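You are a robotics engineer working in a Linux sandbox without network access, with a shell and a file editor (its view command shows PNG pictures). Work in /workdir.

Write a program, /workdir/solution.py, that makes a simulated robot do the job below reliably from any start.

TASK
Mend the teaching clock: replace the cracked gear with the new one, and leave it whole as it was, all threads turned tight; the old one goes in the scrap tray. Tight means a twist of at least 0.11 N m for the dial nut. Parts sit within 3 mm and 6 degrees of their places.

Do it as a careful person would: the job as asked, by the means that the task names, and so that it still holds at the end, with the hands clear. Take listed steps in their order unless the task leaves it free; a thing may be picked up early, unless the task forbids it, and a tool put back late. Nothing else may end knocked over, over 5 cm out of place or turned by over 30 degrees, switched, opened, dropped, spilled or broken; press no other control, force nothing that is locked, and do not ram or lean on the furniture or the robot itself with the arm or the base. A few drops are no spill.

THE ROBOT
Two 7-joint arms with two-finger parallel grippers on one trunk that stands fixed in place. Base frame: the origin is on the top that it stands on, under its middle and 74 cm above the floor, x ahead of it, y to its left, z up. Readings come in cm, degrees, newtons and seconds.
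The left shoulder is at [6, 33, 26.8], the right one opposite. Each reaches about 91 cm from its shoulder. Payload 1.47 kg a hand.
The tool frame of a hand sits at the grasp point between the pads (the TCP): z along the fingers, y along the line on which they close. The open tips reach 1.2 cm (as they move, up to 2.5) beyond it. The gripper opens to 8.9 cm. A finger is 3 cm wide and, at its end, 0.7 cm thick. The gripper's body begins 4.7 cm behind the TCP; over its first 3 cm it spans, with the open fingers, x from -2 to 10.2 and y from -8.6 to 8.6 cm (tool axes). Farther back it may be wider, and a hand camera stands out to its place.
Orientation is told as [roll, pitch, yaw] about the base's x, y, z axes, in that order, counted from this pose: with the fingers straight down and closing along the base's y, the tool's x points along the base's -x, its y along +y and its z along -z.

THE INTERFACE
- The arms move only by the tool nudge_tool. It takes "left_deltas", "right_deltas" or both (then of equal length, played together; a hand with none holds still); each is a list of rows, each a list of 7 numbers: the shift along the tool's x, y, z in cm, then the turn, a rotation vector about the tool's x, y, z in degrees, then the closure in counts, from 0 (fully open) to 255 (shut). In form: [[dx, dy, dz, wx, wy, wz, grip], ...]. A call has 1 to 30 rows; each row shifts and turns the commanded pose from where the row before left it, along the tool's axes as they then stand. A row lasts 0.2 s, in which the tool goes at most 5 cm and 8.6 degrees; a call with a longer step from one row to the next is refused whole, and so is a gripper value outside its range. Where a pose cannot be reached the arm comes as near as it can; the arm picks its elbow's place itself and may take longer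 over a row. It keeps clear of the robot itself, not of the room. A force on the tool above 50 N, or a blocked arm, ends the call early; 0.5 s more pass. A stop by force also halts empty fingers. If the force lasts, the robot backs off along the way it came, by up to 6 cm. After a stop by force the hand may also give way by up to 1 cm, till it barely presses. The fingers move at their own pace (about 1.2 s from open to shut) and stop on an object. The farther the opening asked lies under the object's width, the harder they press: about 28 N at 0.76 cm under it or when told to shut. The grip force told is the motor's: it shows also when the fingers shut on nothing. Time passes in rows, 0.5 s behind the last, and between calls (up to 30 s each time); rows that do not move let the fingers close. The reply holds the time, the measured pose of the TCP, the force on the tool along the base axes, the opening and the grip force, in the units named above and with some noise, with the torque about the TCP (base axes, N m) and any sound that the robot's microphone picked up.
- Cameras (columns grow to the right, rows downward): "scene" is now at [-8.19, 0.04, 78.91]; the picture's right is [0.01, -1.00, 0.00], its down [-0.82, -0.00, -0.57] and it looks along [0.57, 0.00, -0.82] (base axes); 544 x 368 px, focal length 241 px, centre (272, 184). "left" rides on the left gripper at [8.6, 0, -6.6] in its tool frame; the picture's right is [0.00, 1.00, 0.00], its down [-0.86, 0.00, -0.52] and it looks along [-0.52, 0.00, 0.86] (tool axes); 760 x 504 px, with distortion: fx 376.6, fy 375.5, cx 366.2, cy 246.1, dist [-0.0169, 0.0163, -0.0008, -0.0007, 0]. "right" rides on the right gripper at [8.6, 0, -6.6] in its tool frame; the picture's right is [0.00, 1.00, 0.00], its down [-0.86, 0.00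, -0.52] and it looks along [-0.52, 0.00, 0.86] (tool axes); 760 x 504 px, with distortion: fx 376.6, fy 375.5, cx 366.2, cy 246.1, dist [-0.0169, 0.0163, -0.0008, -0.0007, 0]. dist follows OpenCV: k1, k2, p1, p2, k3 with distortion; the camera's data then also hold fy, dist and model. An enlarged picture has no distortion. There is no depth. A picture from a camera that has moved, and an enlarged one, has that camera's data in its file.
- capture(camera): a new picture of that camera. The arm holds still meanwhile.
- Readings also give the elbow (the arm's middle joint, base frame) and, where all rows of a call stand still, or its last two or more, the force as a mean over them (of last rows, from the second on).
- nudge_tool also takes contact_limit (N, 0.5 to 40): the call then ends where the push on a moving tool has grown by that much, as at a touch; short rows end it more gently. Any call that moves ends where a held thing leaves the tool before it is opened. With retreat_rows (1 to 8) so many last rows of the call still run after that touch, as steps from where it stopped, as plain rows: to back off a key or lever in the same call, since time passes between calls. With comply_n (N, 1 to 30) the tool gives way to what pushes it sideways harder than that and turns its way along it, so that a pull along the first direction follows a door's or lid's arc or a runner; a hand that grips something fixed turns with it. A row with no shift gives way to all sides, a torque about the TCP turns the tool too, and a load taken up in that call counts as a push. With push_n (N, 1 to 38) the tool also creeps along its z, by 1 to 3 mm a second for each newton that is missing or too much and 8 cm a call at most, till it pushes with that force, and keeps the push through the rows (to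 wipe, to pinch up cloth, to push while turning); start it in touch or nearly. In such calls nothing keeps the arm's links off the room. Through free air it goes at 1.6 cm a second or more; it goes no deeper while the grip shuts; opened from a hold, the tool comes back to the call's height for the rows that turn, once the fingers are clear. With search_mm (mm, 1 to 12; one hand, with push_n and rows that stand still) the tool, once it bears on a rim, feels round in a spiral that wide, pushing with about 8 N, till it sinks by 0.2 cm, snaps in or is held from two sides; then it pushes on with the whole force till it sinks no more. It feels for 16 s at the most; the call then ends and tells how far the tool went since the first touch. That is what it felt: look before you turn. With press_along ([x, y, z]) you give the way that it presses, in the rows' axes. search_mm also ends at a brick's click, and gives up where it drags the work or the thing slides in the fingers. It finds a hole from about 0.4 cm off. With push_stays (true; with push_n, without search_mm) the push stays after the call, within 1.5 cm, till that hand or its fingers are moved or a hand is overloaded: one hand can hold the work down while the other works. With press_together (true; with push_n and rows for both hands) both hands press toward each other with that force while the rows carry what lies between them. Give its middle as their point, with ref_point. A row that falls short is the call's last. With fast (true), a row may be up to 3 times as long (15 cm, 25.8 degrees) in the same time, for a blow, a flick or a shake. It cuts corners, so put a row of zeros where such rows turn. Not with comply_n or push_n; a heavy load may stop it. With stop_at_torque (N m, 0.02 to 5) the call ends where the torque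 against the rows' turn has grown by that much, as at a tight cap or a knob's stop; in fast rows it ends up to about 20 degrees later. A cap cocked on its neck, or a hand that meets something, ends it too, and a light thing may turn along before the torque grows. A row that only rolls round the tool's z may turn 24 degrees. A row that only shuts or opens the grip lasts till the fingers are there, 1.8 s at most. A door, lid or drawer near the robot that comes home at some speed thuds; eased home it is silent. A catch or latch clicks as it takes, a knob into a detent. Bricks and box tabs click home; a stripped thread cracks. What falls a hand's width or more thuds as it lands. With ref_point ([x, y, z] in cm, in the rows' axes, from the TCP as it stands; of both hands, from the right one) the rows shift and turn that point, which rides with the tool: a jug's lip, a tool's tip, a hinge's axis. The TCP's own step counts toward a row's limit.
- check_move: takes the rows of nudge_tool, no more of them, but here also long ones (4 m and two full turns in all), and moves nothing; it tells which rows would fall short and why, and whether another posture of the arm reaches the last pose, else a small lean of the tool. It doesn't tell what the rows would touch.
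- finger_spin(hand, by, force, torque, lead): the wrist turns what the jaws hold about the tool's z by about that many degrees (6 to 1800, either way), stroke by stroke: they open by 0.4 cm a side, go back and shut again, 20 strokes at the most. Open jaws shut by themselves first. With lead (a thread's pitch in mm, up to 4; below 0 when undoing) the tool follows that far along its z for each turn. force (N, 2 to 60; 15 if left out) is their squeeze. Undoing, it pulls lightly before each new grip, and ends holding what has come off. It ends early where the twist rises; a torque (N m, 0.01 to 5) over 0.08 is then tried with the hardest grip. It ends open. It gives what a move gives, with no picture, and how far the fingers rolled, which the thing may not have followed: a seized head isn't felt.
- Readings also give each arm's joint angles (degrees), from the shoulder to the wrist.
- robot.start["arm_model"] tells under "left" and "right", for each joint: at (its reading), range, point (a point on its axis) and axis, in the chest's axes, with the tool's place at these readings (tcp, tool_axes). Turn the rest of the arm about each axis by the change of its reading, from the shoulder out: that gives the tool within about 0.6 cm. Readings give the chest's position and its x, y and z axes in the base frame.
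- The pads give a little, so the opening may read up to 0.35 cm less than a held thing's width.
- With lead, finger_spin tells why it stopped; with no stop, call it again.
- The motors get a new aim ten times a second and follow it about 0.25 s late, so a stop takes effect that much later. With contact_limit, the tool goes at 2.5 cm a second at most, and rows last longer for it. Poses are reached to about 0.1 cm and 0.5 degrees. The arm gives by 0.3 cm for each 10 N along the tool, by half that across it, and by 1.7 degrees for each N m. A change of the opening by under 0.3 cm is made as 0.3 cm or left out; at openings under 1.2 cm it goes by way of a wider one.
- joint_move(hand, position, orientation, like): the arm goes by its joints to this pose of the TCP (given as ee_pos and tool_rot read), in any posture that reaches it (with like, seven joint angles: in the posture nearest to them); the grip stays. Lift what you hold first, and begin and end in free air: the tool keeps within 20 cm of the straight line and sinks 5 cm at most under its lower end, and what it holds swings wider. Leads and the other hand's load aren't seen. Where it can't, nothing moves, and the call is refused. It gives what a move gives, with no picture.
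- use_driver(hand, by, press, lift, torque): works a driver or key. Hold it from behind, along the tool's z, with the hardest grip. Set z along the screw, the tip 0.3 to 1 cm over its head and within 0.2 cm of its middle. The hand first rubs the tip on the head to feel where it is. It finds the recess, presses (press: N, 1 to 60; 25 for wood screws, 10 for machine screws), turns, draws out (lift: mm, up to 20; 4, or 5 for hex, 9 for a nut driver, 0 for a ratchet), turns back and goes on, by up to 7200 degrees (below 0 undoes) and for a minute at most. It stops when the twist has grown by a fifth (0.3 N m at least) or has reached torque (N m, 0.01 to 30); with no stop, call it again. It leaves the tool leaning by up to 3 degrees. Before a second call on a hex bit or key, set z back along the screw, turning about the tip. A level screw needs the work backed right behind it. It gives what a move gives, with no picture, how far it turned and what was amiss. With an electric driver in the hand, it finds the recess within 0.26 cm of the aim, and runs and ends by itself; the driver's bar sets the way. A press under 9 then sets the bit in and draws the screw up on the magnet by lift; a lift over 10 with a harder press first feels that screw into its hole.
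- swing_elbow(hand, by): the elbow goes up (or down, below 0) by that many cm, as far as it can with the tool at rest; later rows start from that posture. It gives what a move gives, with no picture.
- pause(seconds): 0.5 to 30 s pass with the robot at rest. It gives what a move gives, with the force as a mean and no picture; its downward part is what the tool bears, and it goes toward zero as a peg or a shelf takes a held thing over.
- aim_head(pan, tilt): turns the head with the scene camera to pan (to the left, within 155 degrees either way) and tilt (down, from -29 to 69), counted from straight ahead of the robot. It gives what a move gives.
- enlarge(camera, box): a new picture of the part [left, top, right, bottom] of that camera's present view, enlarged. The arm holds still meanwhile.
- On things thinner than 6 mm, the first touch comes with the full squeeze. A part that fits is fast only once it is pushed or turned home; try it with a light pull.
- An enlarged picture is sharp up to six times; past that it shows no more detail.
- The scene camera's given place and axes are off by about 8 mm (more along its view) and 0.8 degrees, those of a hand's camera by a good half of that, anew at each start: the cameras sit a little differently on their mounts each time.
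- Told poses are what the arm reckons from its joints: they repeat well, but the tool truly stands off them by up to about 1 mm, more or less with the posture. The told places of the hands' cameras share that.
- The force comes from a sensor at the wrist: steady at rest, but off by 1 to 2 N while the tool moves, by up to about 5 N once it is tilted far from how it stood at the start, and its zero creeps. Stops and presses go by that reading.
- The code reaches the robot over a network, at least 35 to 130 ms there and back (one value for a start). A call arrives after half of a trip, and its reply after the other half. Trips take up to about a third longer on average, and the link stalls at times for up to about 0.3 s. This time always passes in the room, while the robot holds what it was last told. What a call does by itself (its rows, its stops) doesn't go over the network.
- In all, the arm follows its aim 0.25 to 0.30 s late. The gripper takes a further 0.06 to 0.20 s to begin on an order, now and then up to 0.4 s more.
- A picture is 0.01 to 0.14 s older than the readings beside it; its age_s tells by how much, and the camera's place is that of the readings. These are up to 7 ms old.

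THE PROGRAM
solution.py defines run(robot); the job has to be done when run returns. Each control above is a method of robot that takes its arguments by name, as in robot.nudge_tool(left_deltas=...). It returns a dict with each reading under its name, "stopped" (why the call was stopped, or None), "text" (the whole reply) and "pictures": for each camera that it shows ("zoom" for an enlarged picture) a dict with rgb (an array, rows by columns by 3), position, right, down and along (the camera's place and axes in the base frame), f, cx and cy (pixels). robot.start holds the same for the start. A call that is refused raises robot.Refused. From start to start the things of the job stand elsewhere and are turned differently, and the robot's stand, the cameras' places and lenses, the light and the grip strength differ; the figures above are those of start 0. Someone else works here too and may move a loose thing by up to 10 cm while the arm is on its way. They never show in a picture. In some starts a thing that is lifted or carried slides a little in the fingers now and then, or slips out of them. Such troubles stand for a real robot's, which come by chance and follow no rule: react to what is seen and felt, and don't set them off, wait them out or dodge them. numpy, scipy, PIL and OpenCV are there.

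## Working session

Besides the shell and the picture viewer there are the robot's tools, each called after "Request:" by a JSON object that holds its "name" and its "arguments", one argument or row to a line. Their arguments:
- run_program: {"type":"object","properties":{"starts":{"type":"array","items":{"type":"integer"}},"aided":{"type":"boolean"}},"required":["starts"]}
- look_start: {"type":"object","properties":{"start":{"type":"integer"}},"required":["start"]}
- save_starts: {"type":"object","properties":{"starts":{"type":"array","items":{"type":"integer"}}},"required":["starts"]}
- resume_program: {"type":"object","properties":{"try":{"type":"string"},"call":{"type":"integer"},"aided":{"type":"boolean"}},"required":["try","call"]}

Start 0 reads:
t: 0.0
left_ee_pos: [43.83, 14.87, 28.21]
left_tool_rot: [0.0, 0.1, 0.1]
left_wrist_force: [0.0, 0.0, 0.0]
left_moment: [0.0, 0.0, 0.0]
left_opening: 8.88
left_grip_force: 0.1
left_joint angles: [66.1, -14.2, -36.6, 119.8, -8.8, 72.0, -146.8]
left_elbow: [7.6, 37.11, 56.2]
right_ee_pos: [54.97, -33.04, 28.31]
right_tool_rot: [0.1, 0.0, -0.2]
right_wrist_force: [0.0, 0.0, 0.0]
right_moment: [0.0, 0.0, 0.0]
right_opening: 8.88
right_grip_force: 0.1
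right_joint angles: [105.2, -41.5, -81.1, 102.5, -40.9, 86.3, -149.8]
right_elbow: [15.91, -49.8, 49.29]
chest position: [-0.0, 0.01, 26.79]
chest axes: [[1.0, 0.0, 0.0], [0.0, 1.0, 0.0], [0.0, 0.0, 1.0]]
head pan, tilt: [0.3, 55.0]
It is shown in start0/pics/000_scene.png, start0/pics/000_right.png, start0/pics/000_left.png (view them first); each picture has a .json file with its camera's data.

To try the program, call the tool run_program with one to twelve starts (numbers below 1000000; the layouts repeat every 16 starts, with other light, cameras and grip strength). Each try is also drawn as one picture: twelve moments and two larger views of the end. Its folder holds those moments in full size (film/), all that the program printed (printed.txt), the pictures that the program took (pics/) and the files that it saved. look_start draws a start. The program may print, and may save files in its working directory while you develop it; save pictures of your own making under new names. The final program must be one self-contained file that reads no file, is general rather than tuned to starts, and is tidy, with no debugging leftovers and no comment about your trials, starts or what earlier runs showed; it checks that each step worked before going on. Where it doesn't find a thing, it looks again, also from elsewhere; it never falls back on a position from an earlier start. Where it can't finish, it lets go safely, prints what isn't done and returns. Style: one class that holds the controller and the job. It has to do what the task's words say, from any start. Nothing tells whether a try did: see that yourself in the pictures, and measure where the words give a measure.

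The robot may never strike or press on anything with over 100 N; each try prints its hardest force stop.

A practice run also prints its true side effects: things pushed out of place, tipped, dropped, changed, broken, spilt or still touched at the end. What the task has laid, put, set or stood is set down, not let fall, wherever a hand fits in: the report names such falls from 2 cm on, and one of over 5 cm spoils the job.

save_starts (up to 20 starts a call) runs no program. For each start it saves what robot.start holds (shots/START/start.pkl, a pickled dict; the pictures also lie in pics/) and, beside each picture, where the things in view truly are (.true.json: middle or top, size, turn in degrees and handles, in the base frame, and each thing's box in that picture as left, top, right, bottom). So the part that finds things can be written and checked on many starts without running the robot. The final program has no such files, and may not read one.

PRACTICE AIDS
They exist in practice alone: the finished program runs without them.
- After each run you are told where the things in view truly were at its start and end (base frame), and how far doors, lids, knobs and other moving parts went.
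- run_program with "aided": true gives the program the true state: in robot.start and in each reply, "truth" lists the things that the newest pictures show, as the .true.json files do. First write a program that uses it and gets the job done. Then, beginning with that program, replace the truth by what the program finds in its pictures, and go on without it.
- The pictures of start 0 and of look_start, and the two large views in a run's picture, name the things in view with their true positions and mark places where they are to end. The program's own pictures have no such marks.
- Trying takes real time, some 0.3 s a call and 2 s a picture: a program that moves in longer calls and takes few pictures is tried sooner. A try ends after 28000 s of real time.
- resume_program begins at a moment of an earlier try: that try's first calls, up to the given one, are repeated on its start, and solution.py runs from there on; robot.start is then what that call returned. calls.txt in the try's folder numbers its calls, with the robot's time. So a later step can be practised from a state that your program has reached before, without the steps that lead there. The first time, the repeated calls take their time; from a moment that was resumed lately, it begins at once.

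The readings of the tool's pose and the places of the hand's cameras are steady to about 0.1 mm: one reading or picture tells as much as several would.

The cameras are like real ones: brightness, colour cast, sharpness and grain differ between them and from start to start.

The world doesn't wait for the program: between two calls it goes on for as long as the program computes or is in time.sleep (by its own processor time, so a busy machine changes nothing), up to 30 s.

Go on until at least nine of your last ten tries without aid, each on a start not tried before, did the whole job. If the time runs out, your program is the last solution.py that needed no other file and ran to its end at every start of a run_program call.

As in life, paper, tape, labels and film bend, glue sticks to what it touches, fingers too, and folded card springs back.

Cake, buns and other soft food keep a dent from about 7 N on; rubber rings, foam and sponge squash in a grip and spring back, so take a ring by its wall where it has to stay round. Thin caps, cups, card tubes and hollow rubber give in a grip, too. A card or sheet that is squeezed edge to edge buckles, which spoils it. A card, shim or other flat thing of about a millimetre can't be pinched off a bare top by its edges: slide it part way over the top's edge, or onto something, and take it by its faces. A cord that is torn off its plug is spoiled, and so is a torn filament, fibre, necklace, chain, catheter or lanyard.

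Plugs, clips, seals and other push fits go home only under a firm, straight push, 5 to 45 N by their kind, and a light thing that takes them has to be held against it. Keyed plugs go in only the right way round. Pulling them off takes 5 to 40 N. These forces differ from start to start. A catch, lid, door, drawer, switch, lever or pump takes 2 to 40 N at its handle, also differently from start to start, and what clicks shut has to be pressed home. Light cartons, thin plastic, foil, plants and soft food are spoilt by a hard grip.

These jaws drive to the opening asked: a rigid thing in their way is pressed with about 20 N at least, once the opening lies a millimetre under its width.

```bash
cd /workdir; ls -laR . | head -50; cat start0/pics/*.json; nproc; free -g; python3 -c "import numpy, scipy, cv2, PIL, sys; print(sys.version, numpy.__version__, scipy.__version__, cv2.__version__, PIL.__version__)"
```

```text
.:
total 16
drwxr-xr-x  4 agent agent 4096 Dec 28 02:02 .
drwxr-xr-x 22 root  root  4096 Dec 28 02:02 ..
drwxr-xr-x  2 agent agent 4096 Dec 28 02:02 pics
drwxr-xr-x  3 agent agent 4096 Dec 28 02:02 start0

./pics:
total 8
drwxr-xr-x 2 agent agent 4096 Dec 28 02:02 .
drwxr-xr-x 4 agent agent 4096 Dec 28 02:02 ..

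./start0:
total 12
drwxr-xr-x 3 agent agent 4096 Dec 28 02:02 .
drwxr-xr-x 4 agent agent 4096 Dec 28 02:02 ..
drwxr-xr-x 2 agent agent 4096 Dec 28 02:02 pics

./start0/pics:
total 1296
drwxr-xr-x 2 agent agent   4096 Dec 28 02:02 .
drwxr-xr-x 3 agent agent   4096 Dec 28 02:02 ..
-rw-r--r-- 1 agent agent    269 Jan  1  1970 000_left.json
-rw-r--r-- 1 agent agent 483546 Jan  1  1970 000_left.png
-rw-r--r-- 1 agent agent    273 Jan  1  1970 000_right.json
-rw-r--r-- 1 agent agent 491672 Jan  1  1970 000_right.png
-rw-r--r-- 1 agent agent    191 Jan  1  1970 000_scene.json
-rw-r--r-- 1 agent agent 320742 Jan  1  1970 000_scene.png
{"position": [35.23, 14.91, 34.86], "right": [-0.002, 1.0, 0.0001], "down": [0.8571, 0.0017, 0.515], "along": [0.515, 0.0011, -0.8571], "f": 376.6, "cx": 366.2, "cy": 246.1, "fy": 375.5, "dist": [-0.0169, 0.0163, -0.0008, -0.0007, 0], "model": "radial", "age_s": 0.033}{"position": [46.32, -33.01, 34.89], "right": [0.0023, 1.0, 0.0021], "down": [0.8563, -0.0031, 0.5165], "along": [0.5165, 0.0006, -0.8563], "f": 376.6, "cx": 366.2, "cy": 246.1, "fy": 375.5, "dist": [-0.0169, 0.0163, -0.0008, -0.0007, 0], "model": "radial", "age_s": 0.042}{"position": [-8.19, 0.04, 78.91], "right": [0.0058, -1.0, 0.0], "down": [-0.8193, -0.0048, -0.5734], "along": [0.5734, 0.0033, -0.8193], "f": 240.8, "cx": 272.0, "cy": 184.0, "age_s": 0.016}2
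               total        used        free      shared  buff/cache   available
Mem:               3           0           3           0           0           3
Swap:              0           0           0
3.13.15 (main, Aug  5 2026, 12:25:43) [GCC 15.3.0] 2.3.5 1.16.1 4.12.0 12.3.0
```

View /workdir/start0/pics/000_scene.png

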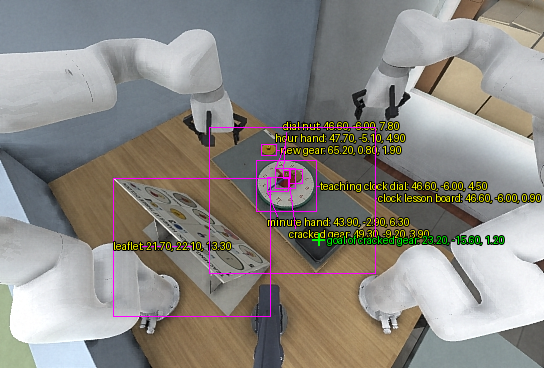

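View /workdir/start0/pics/000_right.png

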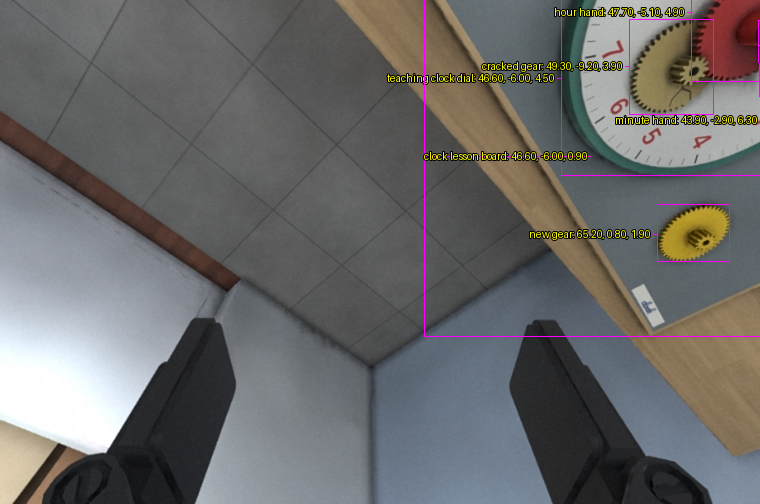

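View /workdir/start0/pics/000_left.png

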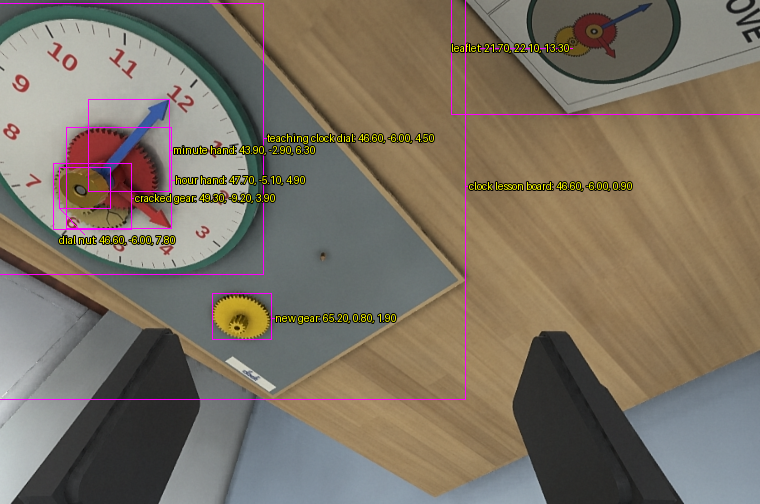

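Request:
{"name": "save_starts", "arguments": {
  "starts": [0,1,2,3,4,5,6,7,8,9,10,11,12,13,14,15]
}}

```text
shots/0: start.pkl, pics/000_scene.true.json, pics/000_right.true.json, pics/000_left.true.json
shots/1: start.pkl, pics/000_scene.true.json, pics/000_right.true.json, pics/000_left.true.json
shots/2: start.pkl, pics/000_scene.true.json, pics/000_right.true.json, pics/000_left.true.json
shots/3: start.pkl, pics/000_scene.true.json, pics/000_right.true.json, pics/000_left.true.json
shots/4: start.pkl, pics/000_scene.true.json, pics/000_right.true.json, pics/000_left.true.json
shots/5: start.pkl, pics/000_scene.true.json, pics/000_right.true.json, pics/000_left.true.json
shots/6: start.pkl, pics/000_scene.true.json, pics/000_right.true.json, pics/000_left.true.json
shots/7: start.pkl, pics/000_scene.true.json, pics/000_right.true.json, pics/000_left.true.json
shots/8: start.pkl, pics/000_scene.true.json, pics/000_right.true.json, pics/000_left.true.json
shots/9: start.pkl, pics/000_scene.true.json, pics/000_right.true.json, pics/000_left.true.json
shots/10: start.pkl, pics/000_scene.true.json, pics/000_right.true.json, pics/000_left.true.json
shots/11: start.pkl, pics/000_scene.true.json, pics/000_right.true.json, pics/000_left.true.json
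shots/12: start.pkl, pics/000_scene.true.json, pics/000_right.true.json, pics/000_left.true.json
shots/13: start.pkl, pics/000_scene.true.json, pics/000_right.true.json, pics/000_left.true.json
shots/14: start.pkl, pics/000_scene.true.json, pics/000_right.true.json, pics/000_left.true.json
shots/15: start.pkl, pics/000_scene.true.json, pics/000_right.true.json, pics/000_left.true.json
```

```bash
cd /workdir; ls -R shots/0; cat shots/0/pics/000_scene.true.json; echo; python3 -c "
import pickle
d=pickle.load(open('shots/0/start.pkl','rb'))
for k,v in d.items():
    if k=='pictures':
        for c,p in v.items(): print(c,{a:(b.shape if a=='rgb' else b) for a,b in p.items()})
    else: print(k,':',v)
"
```

```text
shots/0:
pics
start.pkl

shots/0/pics:
000_left.json
000_left.png
000_left.true.json
000_right.json
000_right.png
000_right.true.json
000_scene.json
000_scene.png
000_scene.true.json
{"time_s": 0.0, "things": [{"name": "teaching clock dial", "centre": [46.6, -6.0, 4.5], "size": [23.2, 23.2, 7.4], "yaw": 41.0, "tilt": 0, "foot_top_z": [0.8, 8.3], "box": [256, 160, 316, 211]}, {"name": "new gear", "centre": [65.2, 0.8, 1.9], "size": [6.2, 6.2, 2.1], "yaw": 41.0, "tilt": 0, "foot_top_z": [0.8, 2.9], "box": [261, 144, 276, 155]}, {"name": "hour hand", "centre": [47.7, -5.1, 4.9], "size": [9.5, 6.7, 2.1], "yaw": 41.0, "tilt": 0, "foot_top_z": [3.8, 5.9], "box": [275, 168, 295, 188]}, {"name": "minute hand", "centre": [43.9, -2.9, 6.3], "size": [10.3, 2.2, 1.1], "yaw": 131.0, "tilt": 3, "foot_top_z": [5.5, 7.2], "box": [267, 177, 288, 191]}, {"name": "dial nut", "centre": [46.6, -6.0, 7.8], "size": [2.8, 2.8, 1.2], "yaw": 41.0, "tilt": 0, "foot_top_z": [7.2, 8.4], "box": [283, 170, 290, 178]}, {"name": "cracked gear", "centre": [49.3, -9.2, 3.9], "size": [6.2, 6.2, 2.1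], "yaw": 41.0, "tilt": 0, "foot_top_z": [2.8, 4.9], "box": [289, 169, 302, 183]}, {"name": "scrap tray", "top": [23.2, -15.6, 1.2], "size": [10.0, 10.0], "yaw": 41.0}, {"name": "leaflet", "centre": [21.7, 22.1, 13.3], "size": [42.0, 19.3, 26.5], "yaw": 51.0, "tilt": 0, "foot_top_z": [0.0, 26.5], "box": [113, 178, 270, 316]}, {"name": "clock lesson board", "centre": [46.6, -6.0, 0.9], "size": [62.0, 31.0, 1.7], "yaw": 41.0, "tilt": 0, "foot_top_z": [0.0, 1.7], "box": [209, 127, 375, 273]}]}
stopped : None
text : t: 0.0
left_ee_pos: [43.83, 14.87, 28.21]
left_tool_rot: [0.0, 0.1, 0.1]
left_wrist_force: [0.0, 0.0, 0.0]
left_moment: [0.0, 0.0, 0.0]
left_opening: 8.88
left_grip_force: 0.1
left_joint angles: [66.1, -14.2, -36.6, 119.8, -8.8, 72.0, -146.8]
left_elbow: [7.6, 37.11, 56.2]
right_ee_pos: [54.97, -33.04, 28.31]
right_tool_rot: [0.1, 0.0, -0.2]
right_wrist_force: [0.0, 0.0, 0.0]
right_moment: [0.0, 0.0, 0.0]
right_opening: 8.88
right_grip_force: 0.1
right_joint angles: [105.2, -41.5, -81.1, 102.5, -40.9, 86.3, -149.8]
right_elbow: [15.91, -49.8, 49.29]
chest position: [-0.0, 0.01, 26.79]
chest axes: [[1.0, 0.0, 0.0], [0.0, 1.0, 0.0], [0.0, 0.0, 1.0]]
head pan, tilt: [0.3, 55.0]
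t : 0.0
left_ee_pos : [43.83, 14.87, 28.21]
left_tool_rot : [0.0, 0.1, 0.1]
left_wrist_force : [0.0, 0.0, 0.0]
left_moment : [0.0, 0.0, 0.0]
left_opening : 8.88
left_grip_force : 0.1
left_joint angles : [66.1, -14.2, -36.6, 119.8, -8.8, 72.0, -146.8]
left_elbow : [7.6, 37.11, 56.2]
right_ee_pos : [54.97, -33.04, 28.31]
right_tool_rot : [0.1, 0.0, -0.2]
right_wrist_force : [0.0, 0.0, 0.0]
right_moment : [0.0, 0.0, 0.0]
right_opening : 8.88
right_grip_force : 0.1
right_joint angles : [105.2, -41.5, -81.1, 102.5, -40.9, 86.3, -149.8]
right_elbow : [15.91, -49.8, 49.29]
chest position : [-0.0, 0.01, 26.79]
chest axes : [[1.0, 0.0, 0.0], [0.0, 1.0, 0.0], [0.0, 0.0, 1.0]]
head pan, tilt : [0.3, 55.0]
scene {'position': array([-8.190e+00,  4.000e-02,  7.891e+01]), 'right': array([ 0.0058, -1.    ,  0.    ]), 'down': array([-0.8193, -0.0048, -0.5734]), 'along': array([ 0.5734,  0.0033, -0.8193]), 'f': 240.8, 'cx': 272.0, 'cy': 184.0, 'age_s': 0.016, 'rgb': (368, 544, 3)}
right {'position': array([ 46.32, -33.01,  34.89]), 'right': array([0.0023, 1.    , 0.0021]), 'down': array([ 0.8563, -0.0031,  0.5165]), 'along': array([ 5.165e-01,  6.000e-04, -8.563e-01]), 'f': 376.6, 'cx': 366.2, 'cy': 246.1, 'fy': 375.5, 'dist': array([-0.0169,  0.0163, -0.0008, -0.0007,  0.    ]), 'model': 'radial', 'age_s': 0.042, 'rgb': (504, 760, 3)}
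left {'position': array([35.23, 14.91, 34.86]), 'right': array([-2.e-03,  1.e+00,  1.e-04]), 'down': array([0.8571, 0.0017, 0.515 ]), 'along': array([ 0.515 ,  0.0011, -0.8571]), 'f': 376.6, 'cx': 366.2, 'cy': 246.1, 'fy': 375.5, 'dist': array([-0.0169,  0.0163, -0.0008, -0.0007,  0.    ]), 'model': 'radial', 'age_s': 0.033, 'rgb': (504, 760, 3)}
arm_model : {'left': {'at': [66.13, -14.25, -36.6, 119.75, -8.83, 72.04, -146.79], 'range': [[-175.0, 175.0], [-116.0, 118.0], [-175.0, 175.0], [-3.0, 181.0], [-175.0, 175.0], [-95.0, 178.0], [-175.0, 175.0]], 'point': [[6.0, 33.0, 0.0], [6.0, 33.0, 0.0], [3.08, 39.59, 28.4], [7.6, 37.12, 29.44], [37.5, 19.02, 26.12], [37.5, 19.02, 26.12], [43.85, 14.86, 16.41]], 'axis': [[0.0, 0.0, -1.0], [0.9145, 0.4046, 0.0], [0.0996, -0.225, -0.9693], [0.5004, 0.8533, -0.1467], [-0.7961, 0.5201, 0.3094], [0.5467, 0.8373, -0.0007], [0.0014, 0.0, 1.0]], 'slides': [False, False, False, False, False, False, False], 'tcp': [43.83, 14.86, 1.43], 'tool_axes': [[-1.0, -0.0012, 0.0014], [-0.0012, 1.0, 0.0], [-0.0014, 0.0, -1.0]]}, 'right': {'at': [105.17, -41.51, -81.12, 102.53, -40.91, 86.34, -149.78], 'range': [[-175.0, 175.0], [-116.0, 118.0], [-175.0, 175.0], [-3.0, 181.0], [-175.0, 175.0], [-95.0, 178.0], [-175.0, 175.0]], 'point': [[6.0, -33.0, 0.0], [6.0, -33.0, 0.0], [11.08, -51.74, 21.94], [15.93, -49.8, 22.48], [48.38, -36.89, 26.17], [48.38, -36.89, 26.17], [54.96, -33.06, 16.48]], 'axis': [[0.0, 0.0, 1.0], [-0.9651, -0.2617, 0.0], [0.1735, -0.6397, 0.7488], [-0.3426, 0.6736, 0.6548], [0.8637, 0.5001, -0.0626], [-0.501, 0.8654, 0.0016], [0.0003, 0.002, -1.0]], 'slides': [False, False, False, False, False, False, False], 'tcp': [54.96, -33.03, 1.5], 'tool_axes': [[-1.0, 0.0027, -0.0003], [0.0027, 1.0, 0.002], [0.0003, 0.002, -1.0]]}}
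```

```bash
cd /workdir; python3 -c "
import json,pickle
for s in range(16):
    d=pickle.load(open(f'shots/{s}/start.pkl','rb'))
    print('==',s,d['left_ee_pos'],d['left_tool_rot'],d['right_ee_pos'],d['right_tool_rot'],d['head pan, tilt'], d['scene']['position'] if 'scene' in d else d['pictures']['scene']['position'], d['chest position'])
    for t in json.load(open(f'shots/{s}/pics/000_scene.true.json'))['things']:
        print('   ',t['name'],t.get('centre',t.get('top')),t['size'],t['yaw'],t.get('tilt'),t.get('foot_top_z'))
"
python3 -c "
from PIL import Image
W=Image.new('RGB',(544*4,368*4))
for s in range(16):
    W.paste(Image.open(f'/workdir/shots/{s}/pics/000_scene.png'),(544*(s%4),368*(s//4)))
W.save('/workdir/pics/all_scene.png')
"
```

```text
== 0 [43.83, 14.87, 28.21] [0.0, 0.1, 0.1] [54.97, -33.04, 28.31] [0.1, 0.0, -0.2] [0.3, 55.0] [-8.190e+00  4.000e-02  7.891e+01] [-0.0, 0.01, 26.79]
    teaching clock dial [46.6, -6.0, 4.5] [23.2, 23.2, 7.4] 41.0 0 [0.8, 8.3]
    new gear [65.2, 0.8, 1.9] [6.2, 6.2, 2.1] 41.0 0 [0.8, 2.9]
    hour hand [47.7, -5.1, 4.9] [9.5, 6.7, 2.1] 41.0 0 [3.8, 5.9]
    minute hand [43.9, -2.9, 6.3] [10.3, 2.2, 1.1] 131.0 3 [5.5, 7.2]
    dial nut [46.6, -6.0, 7.8] [2.8, 2.8, 1.2] 41.0 0 [7.2, 8.4]
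    cracked gear [49.3, -9.2, 3.9] [6.2, 6.2, 2.1] 41.0 0 [2.8, 4.9]
    scrap tray [23.2, -15.6, 1.2] [10.0, 10.0] 41.0 None None
    leaflet [21.7, 22.1, 13.3] [42.0, 19.3, 26.5] 51.0 0 [0.0, 26.5]
    clock lesson board [46.6, -6.0, 0.9] [62.0, 31.0, 1.7] 41.0 0 [0.0, 1.7]
== 1 [38.34, 8.0, 35.91] [-0.1, 0.0, 0.0] [39.74, -23.64, 29.63] [0.0, 0.0, 0.0] [-9.1, 52.2] [-7.97 -1.28 79.29] [0.02, -0.01, 26.79]
    teaching clock dial [49.4, -5.8, 4.5] [23.2, 23.2, 7.4] 91.0 0 [0.8, 8.3]
    new gear [56.0, 12.8, 1.9] [6.2, 6.2, 2.1] 91.0 0 [0.8, 2.9]
    hour hand [49.3, -4.3, 4.9] [9.5, 6.7, 2.1] 91.0 0 [3.8, 5.9]
    minute hand [45.3, -5.9, 6.3] [10.3, 2.2, 1.1] -179.0 3 [5.5, 7.2]
    dial nut [49.4, -5.8, 7.8] [2.8, 2.8, 1.2] 91.0 0 [7.2, 8.4]
    cracked gear [53.6, -5.7, 3.9] [6.2, 6.2, 2.1] 91.0 0 [2.8, 4.9]
    scrap tray [41.8, -29.9, 1.2] [10.0, 10.0] 91.0 None None
    scrap tray [41.8, -29.9, 1.9] [11.0, 11.0, 2.2] 91.0 0 [0.8, 3.0]
    leaflet [20.8, 0.8, 13.3] [42.0, 19.3, 26.5] 91.0 0 [0.0, 26.5]
    clock lesson board [49.4, -5.8, 0.9] [62.0, 31.0, 1.7] 91.0 0 [0.0, 1.7]
== 2 [46.24, 2.34, 36.52] [0.0, 0.0, 0.0] [42.72, -37.44, 32.02] [0.2, 0.0, 0.0] [-12.2, 55.4] [-8.41 -1.65 78.85] [0.01, -0.0, 26.79]
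    teaching clock dial [51.1, -21.6, 4.5] [23.2, 23.2, 7.4] -1.0 0 [0.8, 8.3]
    new gear [69.5, -28.9, 1.9] [6.2, 6.2, 2.1] -1.0 0 [0.8, 2.9]
    hour hand [52.5, -21.7, 4.9] [9.5, 6.7, 2.1] -1.0 0 [3.8, 5.9]
    minute hand [51.2, -17.6, 6.3] [10.3, 2.2, 1.1] 89.0 3 [5.5, 7.2]
    dial nut [51.1, -21.6, 7.8] [2.8, 2.8, 1.2] -1.0 0 [7.2, 8.4]
    cracked gear [51.0, -25.8, 3.9] [6.2, 6.2, 2.1] -1.0 0 [2.8, 4.9]
    scrap tray [27.2, -13.3, 1.2] [10.0, 10.0] -1.0 None None
    leaflet [34.2, 11.7, 13.3] [42.0, 19.3, 26.5] -8.0 0 [0.0, 26.5]
    clock lesson board [51.1, -21.6, 0.9] [62.0, 31.0, 1.7] -1.0 0 [0.0, 1.7]
    scrap tray [27.2, -13.3, 1.9] [11.0, 11.0, 2.2] -1.0 0 [0.8, 3.0]
== 3 [42.79, 17.64, 30.77] [0.0, 0.0, 0.0] [37.62, -10.8, 32.52] [0.0, 0.0, 0.0] [7.1, 57.8] [-8.59  0.93 78.52] [0.01, 0.0, 26.81]
    teaching clock dial [40.2, 2.2, 4.5] [23.2, 23.2, 7.4] 137.0 0 [0.8, 8.3]
    new gear [31.4, 20.0, 1.9] [6.2, 6.2, 2.1] 137.0 0 [0.8, 2.9]
    hour hand [39.1, 3.2, 4.9] [9.5, 6.7, 2.1] 137.0 0 [3.8, 5.9]
    minute hand [37.4, -0.7, 6.3] [10.3, 2.2, 1.1] -133.0 3 [5.5, 7.2]
    dial nut [40.2, 2.2, 7.8] [2.8, 2.8, 1.2] 137.0 0 [7.2, 8.4]
    cracked gear [43.1, 5.3, 3.9] [6.2, 6.2, 2.1] 137.0 0 [2.8, 4.9]
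    scrap tray [52.3, -20.0, 1.2] [10.0, 10.0] 137.0 None None
    clock lesson board [40.2, 2.2, 0.9] [62.0, 31.0, 1.7] 137.0 0 [0.0, 1.7]
    scrap tray [52.3, -20.0, 1.9] [11.0, 11.0, 2.2] 137.0 0 [0.8, 3.0]
== 4 [46.2, 1.1, 32.56] [0.0, 0.1, 0.0] [35.39, -29.8, 34.27] [0.0, 0.0, 0.0] [-22.4, 55.9] [-8.87 -2.95 78.79] [0.0, 0.0, 26.79]
    teaching clock dial [51.9, -20.4, 4.5] [23.2, 23.2, 7.4] 4.0 0 [0.8, 8.3]
    new gear [70.8, -26.1, 1.9] [6.2, 6.2, 2.1] 4.0 0 [0.8, 2.9]
    hour hand [53.3, -20.3, 4.9] [9.5, 6.7, 2.1] 4.0 0 [3.8, 5.9]
    minute hand [51.6, -16.3, 6.3] [10.3, 2.2, 1.1] 94.0 3 [5.5, 7.2]
    dial nut [51.9, -20.4, 7.8] [2.8, 2.8, 1.2] 4.0 0 [7.2, 8.4]
    cracked gear [52.2, -24.6, 3.9] [6.2, 6.2, 2.1] 4.0 0 [2.8, 4.9]
    scrap tray [27.4, -14.0, 1.2] [10.0, 10.0] 4.0 None None
    leaflet [37.6, 9.8, 13.3] [42.0, 19.3, 26.5] -3.0 0 [0.0, 26.5]
    scrap tray [27.4, -14.0, 1.9] [11.0, 11.0, 2.2] 4.0 0 [0.8, 3.0]
    clock lesson board [51.9, -20.4, 0.9] [62.0, 31.0, 1.7] 4.0 0 [0.0, 1.7]
== 5 [46.27, 0.8, 35.05] [0.0, -0.1, -0.1] [34.8, -38.61, 32.74] [0.0, 0.0, 0.0] [-29.4, 51.2] [-8.82 -4.05 79.43] [0.0, -0.0, 26.81]
    teaching clock dial [58.8, -21.3, 4.5] [23.2, 23.2, 7.4] 6.0 0 [0.8, 8.3]
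    new gear [78.0, -26.2, 1.9] [6.2, 6.2, 2.1] 6.0 0 [0.8, 2.9]
    hour hand [60.3, -21.1, 4.9] [9.5, 6.7, 2.1] 6.0 0 [3.8, 5.9]
    minute hand [58.4, -17.2, 6.3] [10.3, 2.2, 1.1] 96.0 3 [5.5, 7.2]
    dial nut [58.8, -21.3, 7.8] [2.8, 2.8, 1.2] 6.0 0 [7.2, 8.4]
    cracked gear [59.3, -25.4, 3.9] [6.2, 6.2, 2.1] 6.0 0 [2.8, 4.9]
    scrap tray [34.1, -16.0, 1.2] [10.0, 10.0] 6.0 None None
    leaflet [37.8, 13.2, 13.3] [42.0, 19.3, 26.5] -11.0 0 [0.0, 26.5]
    scrap tray [34.1, -16.0, 1.9] [11.0, 11.0, 2.2] 6.0 0 [0.8, 3.0]
    clock lesson board [58.8, -21.3, 0.9] [62.0, 31.0, 1.7] 6.0 0 [0.0, 1.7]
== 6 [50.73, 2.76, 30.27] [0.1, 0.0, -0.1] [43.36, -33.02, 30.2] [0.0, 0.1, -0.1] [-16.9, 58.7] [-8.97 -2.14 78.41] [0.02, 0.02, 26.81]
    teaching clock dial [42.2, -10.2, 4.5] [23.2, 23.2, 7.4] 44.0 0 [0.8, 8.3]
    new gear [60.4, -2.3, 1.9] [6.2, 6.2, 2.1] 44.0 0 [0.8, 2.9]
    hour hand [43.3, -9.2, 4.9] [9.5, 6.7, 2.1] 44.0 0 [3.8, 5.9]
    minute hand [39.4, -7.3, 6.3] [10.3, 2.2, 1.1] 134.0 3 [5.5, 7.2]
    dial nut [42.2, -10.2, 7.8] [2.8, 2.8, 1.2] 44.0 0 [7.2, 8.4]
    cracked gear [45.2, -13.2, 3.9] [6.2, 6.2, 2.1] 44.0 0 [2.8, 4.9]
    scrap tray [19.5, -21.2, 1.2] [10.0, 10.0] 44.0 None None
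    clock lesson board [42.2, -10.2, 0.9] [62.0, 31.0, 1.7] 44.0 0 [0.0, 1.7]
    leaflet [22.7, 19.6, 13.3] [42.0, 19.3, 26.5] 62.0 0 [0.0, 26.5]
    scrap tray [19.5, -21.2, 1.9] [11.0, 11.0, 2.2] 44.0 0 [0.8, 3.0]
== 7 [46.18, -2.94, 35.39] [-0.1, -0.1, -0.2] [54.96, -33.04, 21.64] [0.1, -0.1, 0.0] [-10.1, 56.8] [-8.52 -1.33 78.66] [-0.0, 0.0, 26.8]
    teaching clock dial [49.1, -20.0, 4.5] [23.2, 23.2, 7.4] 7.0 0 [0.8, 8.3]
    new gear [68.3, -24.9, 1.9] [6.2, 6.2, 2.1] 7.0 0 [0.8, 2.9]
    hour hand [50.6, -19.9, 4.9] [9.5, 6.7, 2.1] 7.0 0 [3.8, 5.9]
    minute hand [48.7, -16.0, 6.3] [10.3, 2.2, 1.1] 97.0 3 [5.5, 7.2]
    dial nut [49.1, -20.0, 7.8] [2.8, 2.8, 1.2] 7.0 0 [7.2, 8.4]
    cracked gear [49.6, -24.2, 3.9] [6.2, 6.2, 2.1] 7.0 0 [2.8, 4.9]
    scrap tray [24.4, -14.8, 1.2] [10.0, 10.0] 7.0 None None
    clock lesson board [49.1, -20.0, 0.9] [62.0, 31.0, 1.7] 7.0 0 [0.0, 1.7]
    leaflet [35.2, 15.7, 13.3] [42.0, 19.3, 26.5] -11.0 0 [0.0, 26.5]
    scrap tray [24.4, -14.8, 1.9] [11.0, 11.0, 2.2] 7.0 0 [0.8, 3.0]
== 8 [34.23, 19.03, 36.14] [-0.1, 0.0, 0.0] [54.96, -33.03, 21.59] [0.0, 0.0, -0.1] [-4.0, 58.3] [-8.61 -0.52 78.47] [0.0, -0.0, 26.8]
    teaching clock dial [44.9, 2.2, 4.5] [23.2, 23.2, 7.4] 49.0 0 [0.8, 8.3]
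    new gear [62.2, 11.7, 1.9] [6.2, 6.2, 2.1] 49.0 0 [0.8, 2.9]
    hour hand [45.8, 3.3, 4.9] [9.5, 6.7, 2.1] 49.0 0 [3.8, 5.9]
    minute hand [41.8, 4.8, 6.3] [10.3, 2.2, 1.1] 139.0 3 [5.5, 7.2]
    dial nut [44.9, 2.2, 7.8] [2.8, 2.8, 1.2] 49.0 0 [7.2, 8.4]
    cracked gear [48.1, -0.6, 3.9] [6.2, 6.2, 2.1] 49.0 0 [2.8, 4.9]
    scrap tray [23.2, -10.9, 1.2] [10.0, 10.0] 49.0 None None
    leaflet [28.5, 30.5, 13.3] [42.0, 19.3, 26.5] 46.0 0 [0.0, 26.5]
    clock lesson board [44.9, 2.2, 0.9] [62.0, 31.0, 1.7] 49.0 0 [0.0, 1.7]
    scrap tray [23.2, -10.9, 1.9] [11.0, 11.0, 2.2] 49.0 0 [0.8, 3.0]
== 9 [36.62, 13.88, 32.65] [0.0, 0.0, 0.0] [36.64, -13.77, 31.54] [0.0, 0.0, 0.0] [5.3, 55.2] [-8.24  0.72 78.88] [0.0, -0.0, 26.81]
    teaching clock dial [54.3, 2.6, 4.5] [23.2, 23.2, 7.4] 46.0 0 [0.8, 8.3]
    hour hand [55.8, 2.5, 4.9] [9.5, 6.7, 2.1] -6.0 0 [3.8, 5.9]
    minute hand [57.5, 5.1, 6.3] [10.3, 2.2, 1.1] 38.0 3 [5.5, 7.2]
    dial nut [54.3, 2.6, 7.8] [2.8, 2.8, 1.2] 46.0 0 [7.2, 8.4]
    cracked gear [57.3, -0.3, 3.9] [6.2, 6.2, 2.1] 46.0 0 [2.8, 4.9]
    scrap tray [31.8, -9.0, 1.2] [10.0, 10.0] 46.0 None None
    scrap tray [31.8, -9.0, 1.9] [11.0, 11.0, 2.2] 46.0 0 [0.8, 3.0]
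    clock lesson board [54.3, 2.6, 0.9] [62.0, 31.0, 1.7] 46.0 0 [0.0, 1.7]
== 10 [46.29, 0.76, 26.71] [0.0, 0.0, 0.0] [42.57, -47.9, 31.31] [0.0, 0.0, 0.0] [-18.7, 54.6] [-8.56 -2.52 78.96] [-0.01, -0.0, 26.8]
    teaching clock dial [50.2, -23.8, 4.5] [23.2, 23.2, 7.4] -3.0 0 [0.8, 8.3]
    new gear [68.3, -31.9, 1.9] [6.2, 6.2, 2.1] -3.0 0 [0.8, 2.9]
    hour hand [51.6, -23.9, 4.9] [9.5, 6.7, 2.1] -3.0 0 [3.8, 5.9]
    minute hand [50.4, -19.8, 6.3] [10.3, 2.2, 1.1] 87.0 3 [5.5, 7.2]
    dial nut [50.2, -23.8, 7.8] [2.8, 2.8, 1.2] -3.0 0 [7.2, 8.4]
    cracked gear [50.0, -28.0, 3.9] [6.2, 6.2, 2.1] -3.0 0 [2.8, 4.9]
    scrap tray [26.7, -14.4, 1.2] [10.0, 10.0] -3.0 None None
    leaflet [26.5, 12.6, 13.3] [42.0, 19.3, 26.5] 1.0 0 [0.0, 26.5]
    scrap tray [26.7, -14.4, 1.9] [11.0, 11.0, 2.2] -3.0 0 [0.8, 3.0]
    clock lesson board [50.2, -23.8, 0.9] [62.0, 31.0, 1.7] -3.0 0 [0.0, 1.7]
== 11 [43.82, 14.96, 26.53] [0.0, 0.0, 0.0] [41.91, -27.71, 29.01] [0.1, -0.1, 0.0] [1.9, 59.7] [-8.78  0.24 78.29] [-0.02, 0.0, 26.79]
    teaching clock dial [46.0, -5.5, 4.5] [23.2, 23.2, 7.4] 40.0 0 [0.8, 8.3]
    new gear [64.6, 1.1, 1.9] [6.2, 6.2, 2.1] 40.0 0 [0.8, 2.9]
    scrap tray [22.4, -14.8, 1.2] [10.0, 10.0] 40.0 None None
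    leaflet [43.8, -10.8, 10.0] [42.0, 19.3, 26.5] 45.0 91 [-0.5, 20.6]
    clock lesson board [45.9, -5.5, 0.9] [62.0, 31.0, 1.7] 40.0 0 [0.0, 1.7]
    scrap tray [22.4, -14.8, 1.9] [11.0, 11.0, 2.2] 40.0 0 [0.8, 3.0]
== 12 [40.58, 22.36, 26.24] [0.0, -0.1, 0.0] [35.89, -15.84, 33.28] [0.0, 0.0, -0.2] [1.8, 58.6] [-8.63  0.23 78.42] [0.01, -0.01, 26.8]
    teaching clock dial [36.9, 2.8, 4.5] [23.2, 23.2, 7.4] 135.0 0 [0.8, 8.3]
    new gear [28.9, 20.9, 1.9] [6.2, 6.2, 2.1] 135.0 0 [0.8, 2.9]
    hour hand [35.9, 3.8, 4.9] [9.5, 6.7, 2.1] 135.0 0 [3.8, 5.9]
    minute hand [34.0, -0.1, 6.3] [10.3, 2.2, 1.1] -135.0 3 [5.5, 7.2]
    dial nut [36.9, 2.8, 7.8] [2.8, 2.8, 1.2] 135.0 0 [7.2, 8.4]
    cracked gear [39.9, 5.8, 3.9] [6.2, 6.2, 2.1] 135.0 0 [2.8, 4.9]
    scrap tray [48.1, -19.9, 1.2] [10.0, 10.0] 135.0 None None
    leaflet [21.6, -24.4, 13.3] [42.0, 19.3, 26.5] 136.0 0 [0.0, 26.5]
    clock lesson board [36.9, 2.8, 0.9] [62.0, 31.0, 1.7] 135.0 0 [0.0, 1.7]
    scrap tray [48.1, -19.9, 1.9] [11.0, 11.0, 2.2] 135.0 0 [0.8, 3.0]
== 13 [38.8, 5.29, 31.83] [0.0, 0.0, 0.0] [66.52, -33.04, 21.61] [0.0, 0.0, 0.0] [-26.6, 60.3] [-9.61 -3.2  78.21] [-0.01, -0.01, 26.81]
    teaching clock dial [57.3, -20.7, 4.5] [23.2, 23.2, 7.4] 8.0 0 [0.8, 8.3]
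    new gear [76.6, -25.2, 1.9] [6.2, 6.2, 2.1] 8.0 0 [0.8, 2.9]
    hour hand [58.8, -20.5, 4.9] [9.5, 6.7, 2.1] 8.0 0 [3.8, 5.9]
    minute hand [56.8, -16.7, 6.3] [10.3, 2.2, 1.1] 98.0 3 [5.5, 7.2]
    dial nut [57.3, -20.7, 7.8] [2.8, 2.8, 1.2] 8.0 0 [7.2, 8.4]
    cracked gear [57.9, -24.9, 3.9] [6.2, 6.2, 2.1] 8.0 0 [2.8, 4.9]
    scrap tray [32.5, -15.9, 1.2] [10.0, 10.0] 8.0 None None
    leaflet [33.2, 14.6, 13.3] [42.0, 19.3, 26.5] -14.0 0 [0.0, 26.5]
    clock lesson board [57.3, -20.7, 0.9] [62.0, 31.0, 1.7] 8.0 0 [0.0, 1.7]
    scrap tray [32.5, -15.9, 1.9] [11.0, 11.0, 2.2] 8.0 0 [0.8, 3.0]
== 14 [41.89, 19.61, 26.45] [0.0, -0.1, -0.1] [43.35, -32.99, 26.47] [-0.1, -0.1, -0.1] [-10.9, 52.8] [-8.09 -1.53 79.2 ] [-0.01, -0.0, 26.81]
    teaching clock dial [55.1, 5.6, 4.5] [23.2, 23.2, 7.4] 50.0 0 [0.8, 8.3]
    new gear [72.5, 15.2, 1.9] [6.2, 6.2, 2.1] 50.0 0 [0.8, 2.9]
    hour hand [56.1, 6.7, 4.9] [9.5, 6.7, 2.1] 50.0 0 [3.8, 5.9]
    minute hand [52.0, 8.2, 6.3] [10.3, 2.2, 1.1] 140.0 3 [5.5, 7.2]
    dial nut [55.1, 5.6, 7.8] [2.8, 2.8, 1.2] 50.0 0 [7.2, 8.4]
    cracked gear [58.3, 2.9, 3.9] [6.2, 6.2, 2.1] 50.0 0 [2.8, 4.9]
    scrap tray [33.5, -7.5, 1.2] [10.0, 10.0] 50.0 None None
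    leaflet [21.6, 20.9, 13.3] [42.0, 19.3, 26.5] 54.0 0 [0.0, 26.5]
    clock lesson board [55.1, 5.6, 0.9] [62.0, 31.0, 1.7] 50.0 0 [0.0, 1.7]
    scrap tray [33.5, -7.5, 1.9] [11.0, 11.0, 2.2] 50.0 0 [0.8, 3.0]
== 15 [41.44, 20.66, 30.84] [0.1, 0.0, 0.0] [54.92, -33.01, 30.84] [0.1, 0.1, -0.1] [-1.3, 54.1] [-8.08 -0.19 79.02] [-0.01, 0.01, 26.81]
    teaching clock dial [55.6, 6.0, 4.5] [23.2, 23.2, 7.4] 48.0 0 [0.8, 8.3]
    new gear [73.1, 15.2, 1.9] [6.2, 6.2, 2.1] 48.0 0 [0.8, 2.9]
    hour hand [56.5, 7.1, 4.9] [9.5, 6.7, 2.1] 48.0 0 [3.8, 5.9]
    minute hand [52.5, 8.7, 6.3] [10.3, 2.2, 1.1] 138.0 3 [5.5, 7.2]
    dial nut [55.6, 6.0, 7.8] [2.8, 2.8, 1.2] 48.0 0 [7.2, 8.4]
    cracked gear [58.7, 3.3, 3.9] [6.2, 6.2, 2.1] 48.0 0 [2.8, 4.9]
    scrap tray [33.6, -6.6, 1.2] [10.0, 10.0] 48.0 None None
    leaflet [20.6, 24.7, 13.3] [42.0, 19.3, 26.5] 46.0 0 [0.0, 26.5]
    clock lesson board [55.6, 6.0, 0.9] [62.0, 31.0, 1.7] 48.0 0 [0.0, 1.7]
    scrap tray [33.6, -6.6, 1.9] [11.0, 11.0, 2.2] 48.0 0 [0.8, 3.0]
```

View /workdir/pics/all_scene.png

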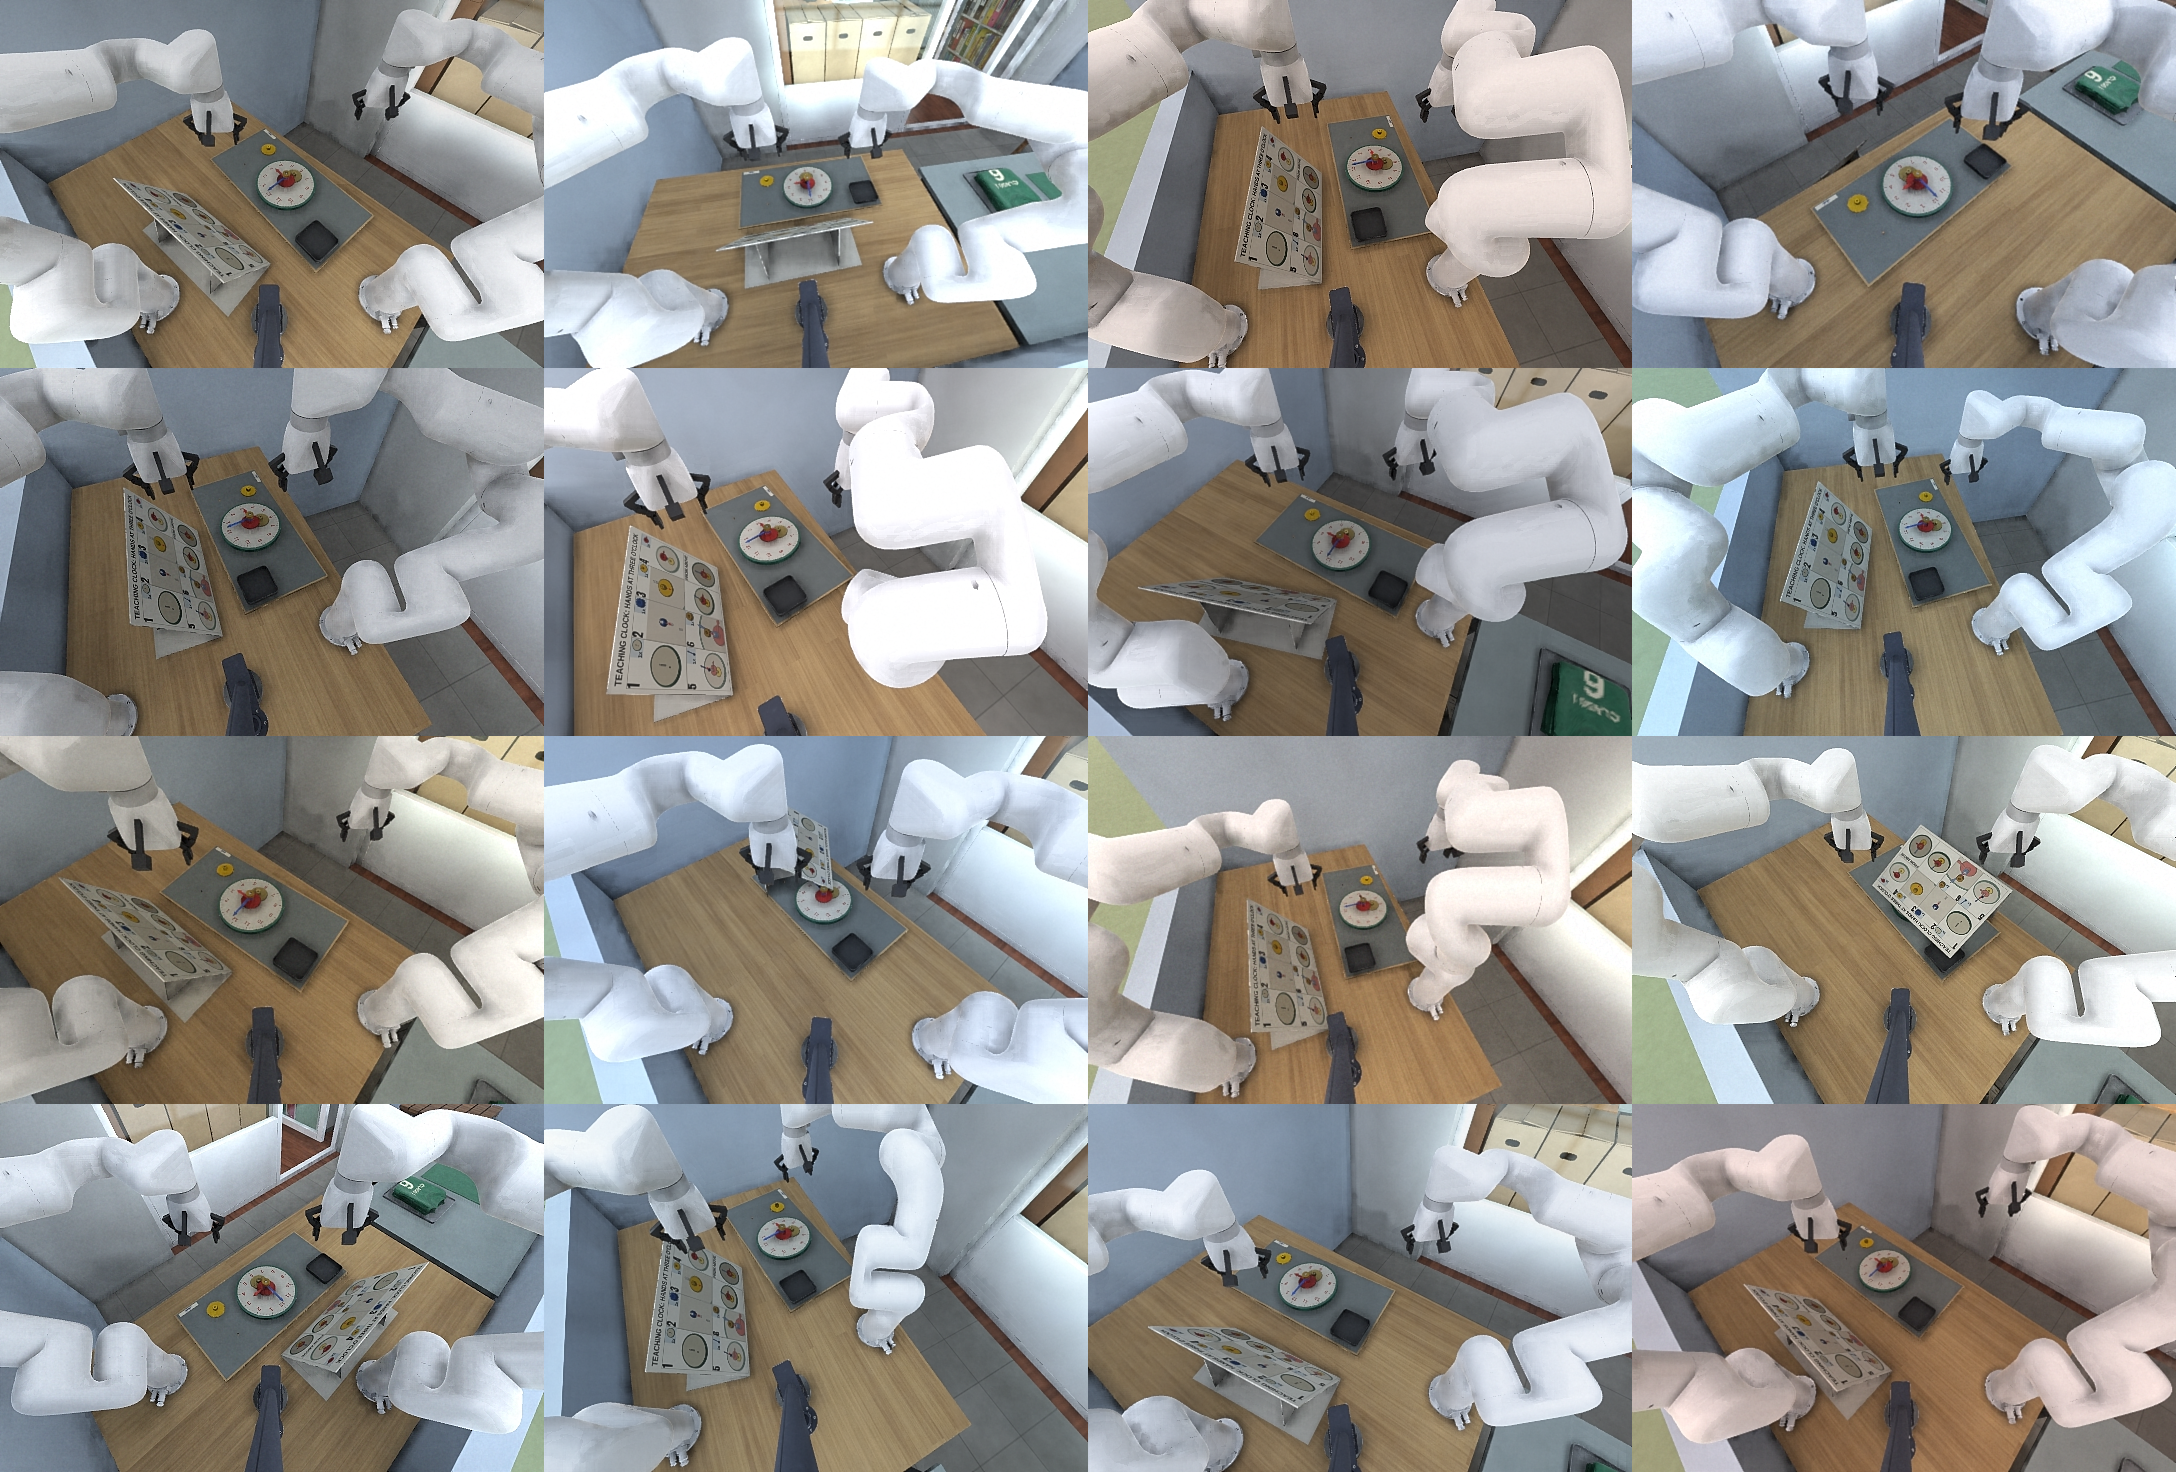

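Request:
{"name": "look_start", "arguments": {
  "start": 9
}}

```text
t: 0.0
left_ee_pos: [36.62, 13.88, 32.65]
left_tool_rot: [0.0, 0.0, 0.0]
left_wrist_force: [0.0, 0.0, 0.0]
left_moment: [0.0, 0.0, 0.0]
left_opening: 8.87
left_grip_force: 0.1
left_joint angles: [44.2, -23.3, -9.8, 123.2, -3.9, 79.9, -144.2]
left_elbow: [1.69, 38.41, 55.8]
right_ee_pos: [36.64, -13.77, 31.54]
right_tool_rot: [0.0, 0.0, 0.0]
right_wrist_force: [0.0, 0.0, 0.0]
right_moment: [0.0, 0.0, 0.0]
right_opening: 8.87
right_grip_force: 0.1
right_joint angles: [59.1, -25.0, -21.8, 124.8, -9.2, 78.7, -139.0]
right_elbow: [3.6, -40.79, 55.4]
chest position: [0.0, -0.0, 26.81]
chest axes: [[1.0, 0.0, 0.0], [0.0, 1.0, 0.0], [0.0, 0.0, 1.0]]
head pan, tilt: [5.3, 55.2]
pictures: runs/002_start9/pics/000_scene.png, runs/002_start9/pics/000_right.png, runs/002_start9/pics/000_left.png
```

Request:
{"name": "look_start", "arguments": {
  "start": 11
}}

```text
t: 0.0
left_ee_pos: [43.82, 14.96, 26.53]
left_tool_rot: [0.0, 0.0, 0.0]
left_wrist_force: [0.0, 0.0, 0.0]
left_moment: [0.0, 0.0, 0.0]
left_opening: 8.87
left_grip_force: 0.0
left_joint angles: [47.1, -11.7, -20.0, 122.4, -4.3, 68.6, -150.9]
left_elbow: [6.6, 35.0, 56.49]
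right_ee_pos: [41.91, -27.71, 29.01]
right_tool_rot: [0.1, -0.1, 0.0]
right_wrist_force: [0.0, 0.0, 0.0]
right_moment: [0.0, 0.0, 0.0]
right_opening: 8.87
right_grip_force: 0.0
right_joint angles: [82.1, -46.8, -53.0, 126.3, -35.6, 86.9, -138.0]
right_elbow: [7.5, -52.61, 49.2]
chest position: [-0.02, 0.0, 26.79]
chest axes: [[1.0, 0.0, 0.0], [0.0, 1.0, 0.0], [0.0, 0.0, 1.0]]
head pan, tilt: [1.9, 59.7]
pictures: runs/003_start11/pics/000_scene.png, runs/003_start11/pics/000_right.png, runs/003_start11/pics/000_left.png
```

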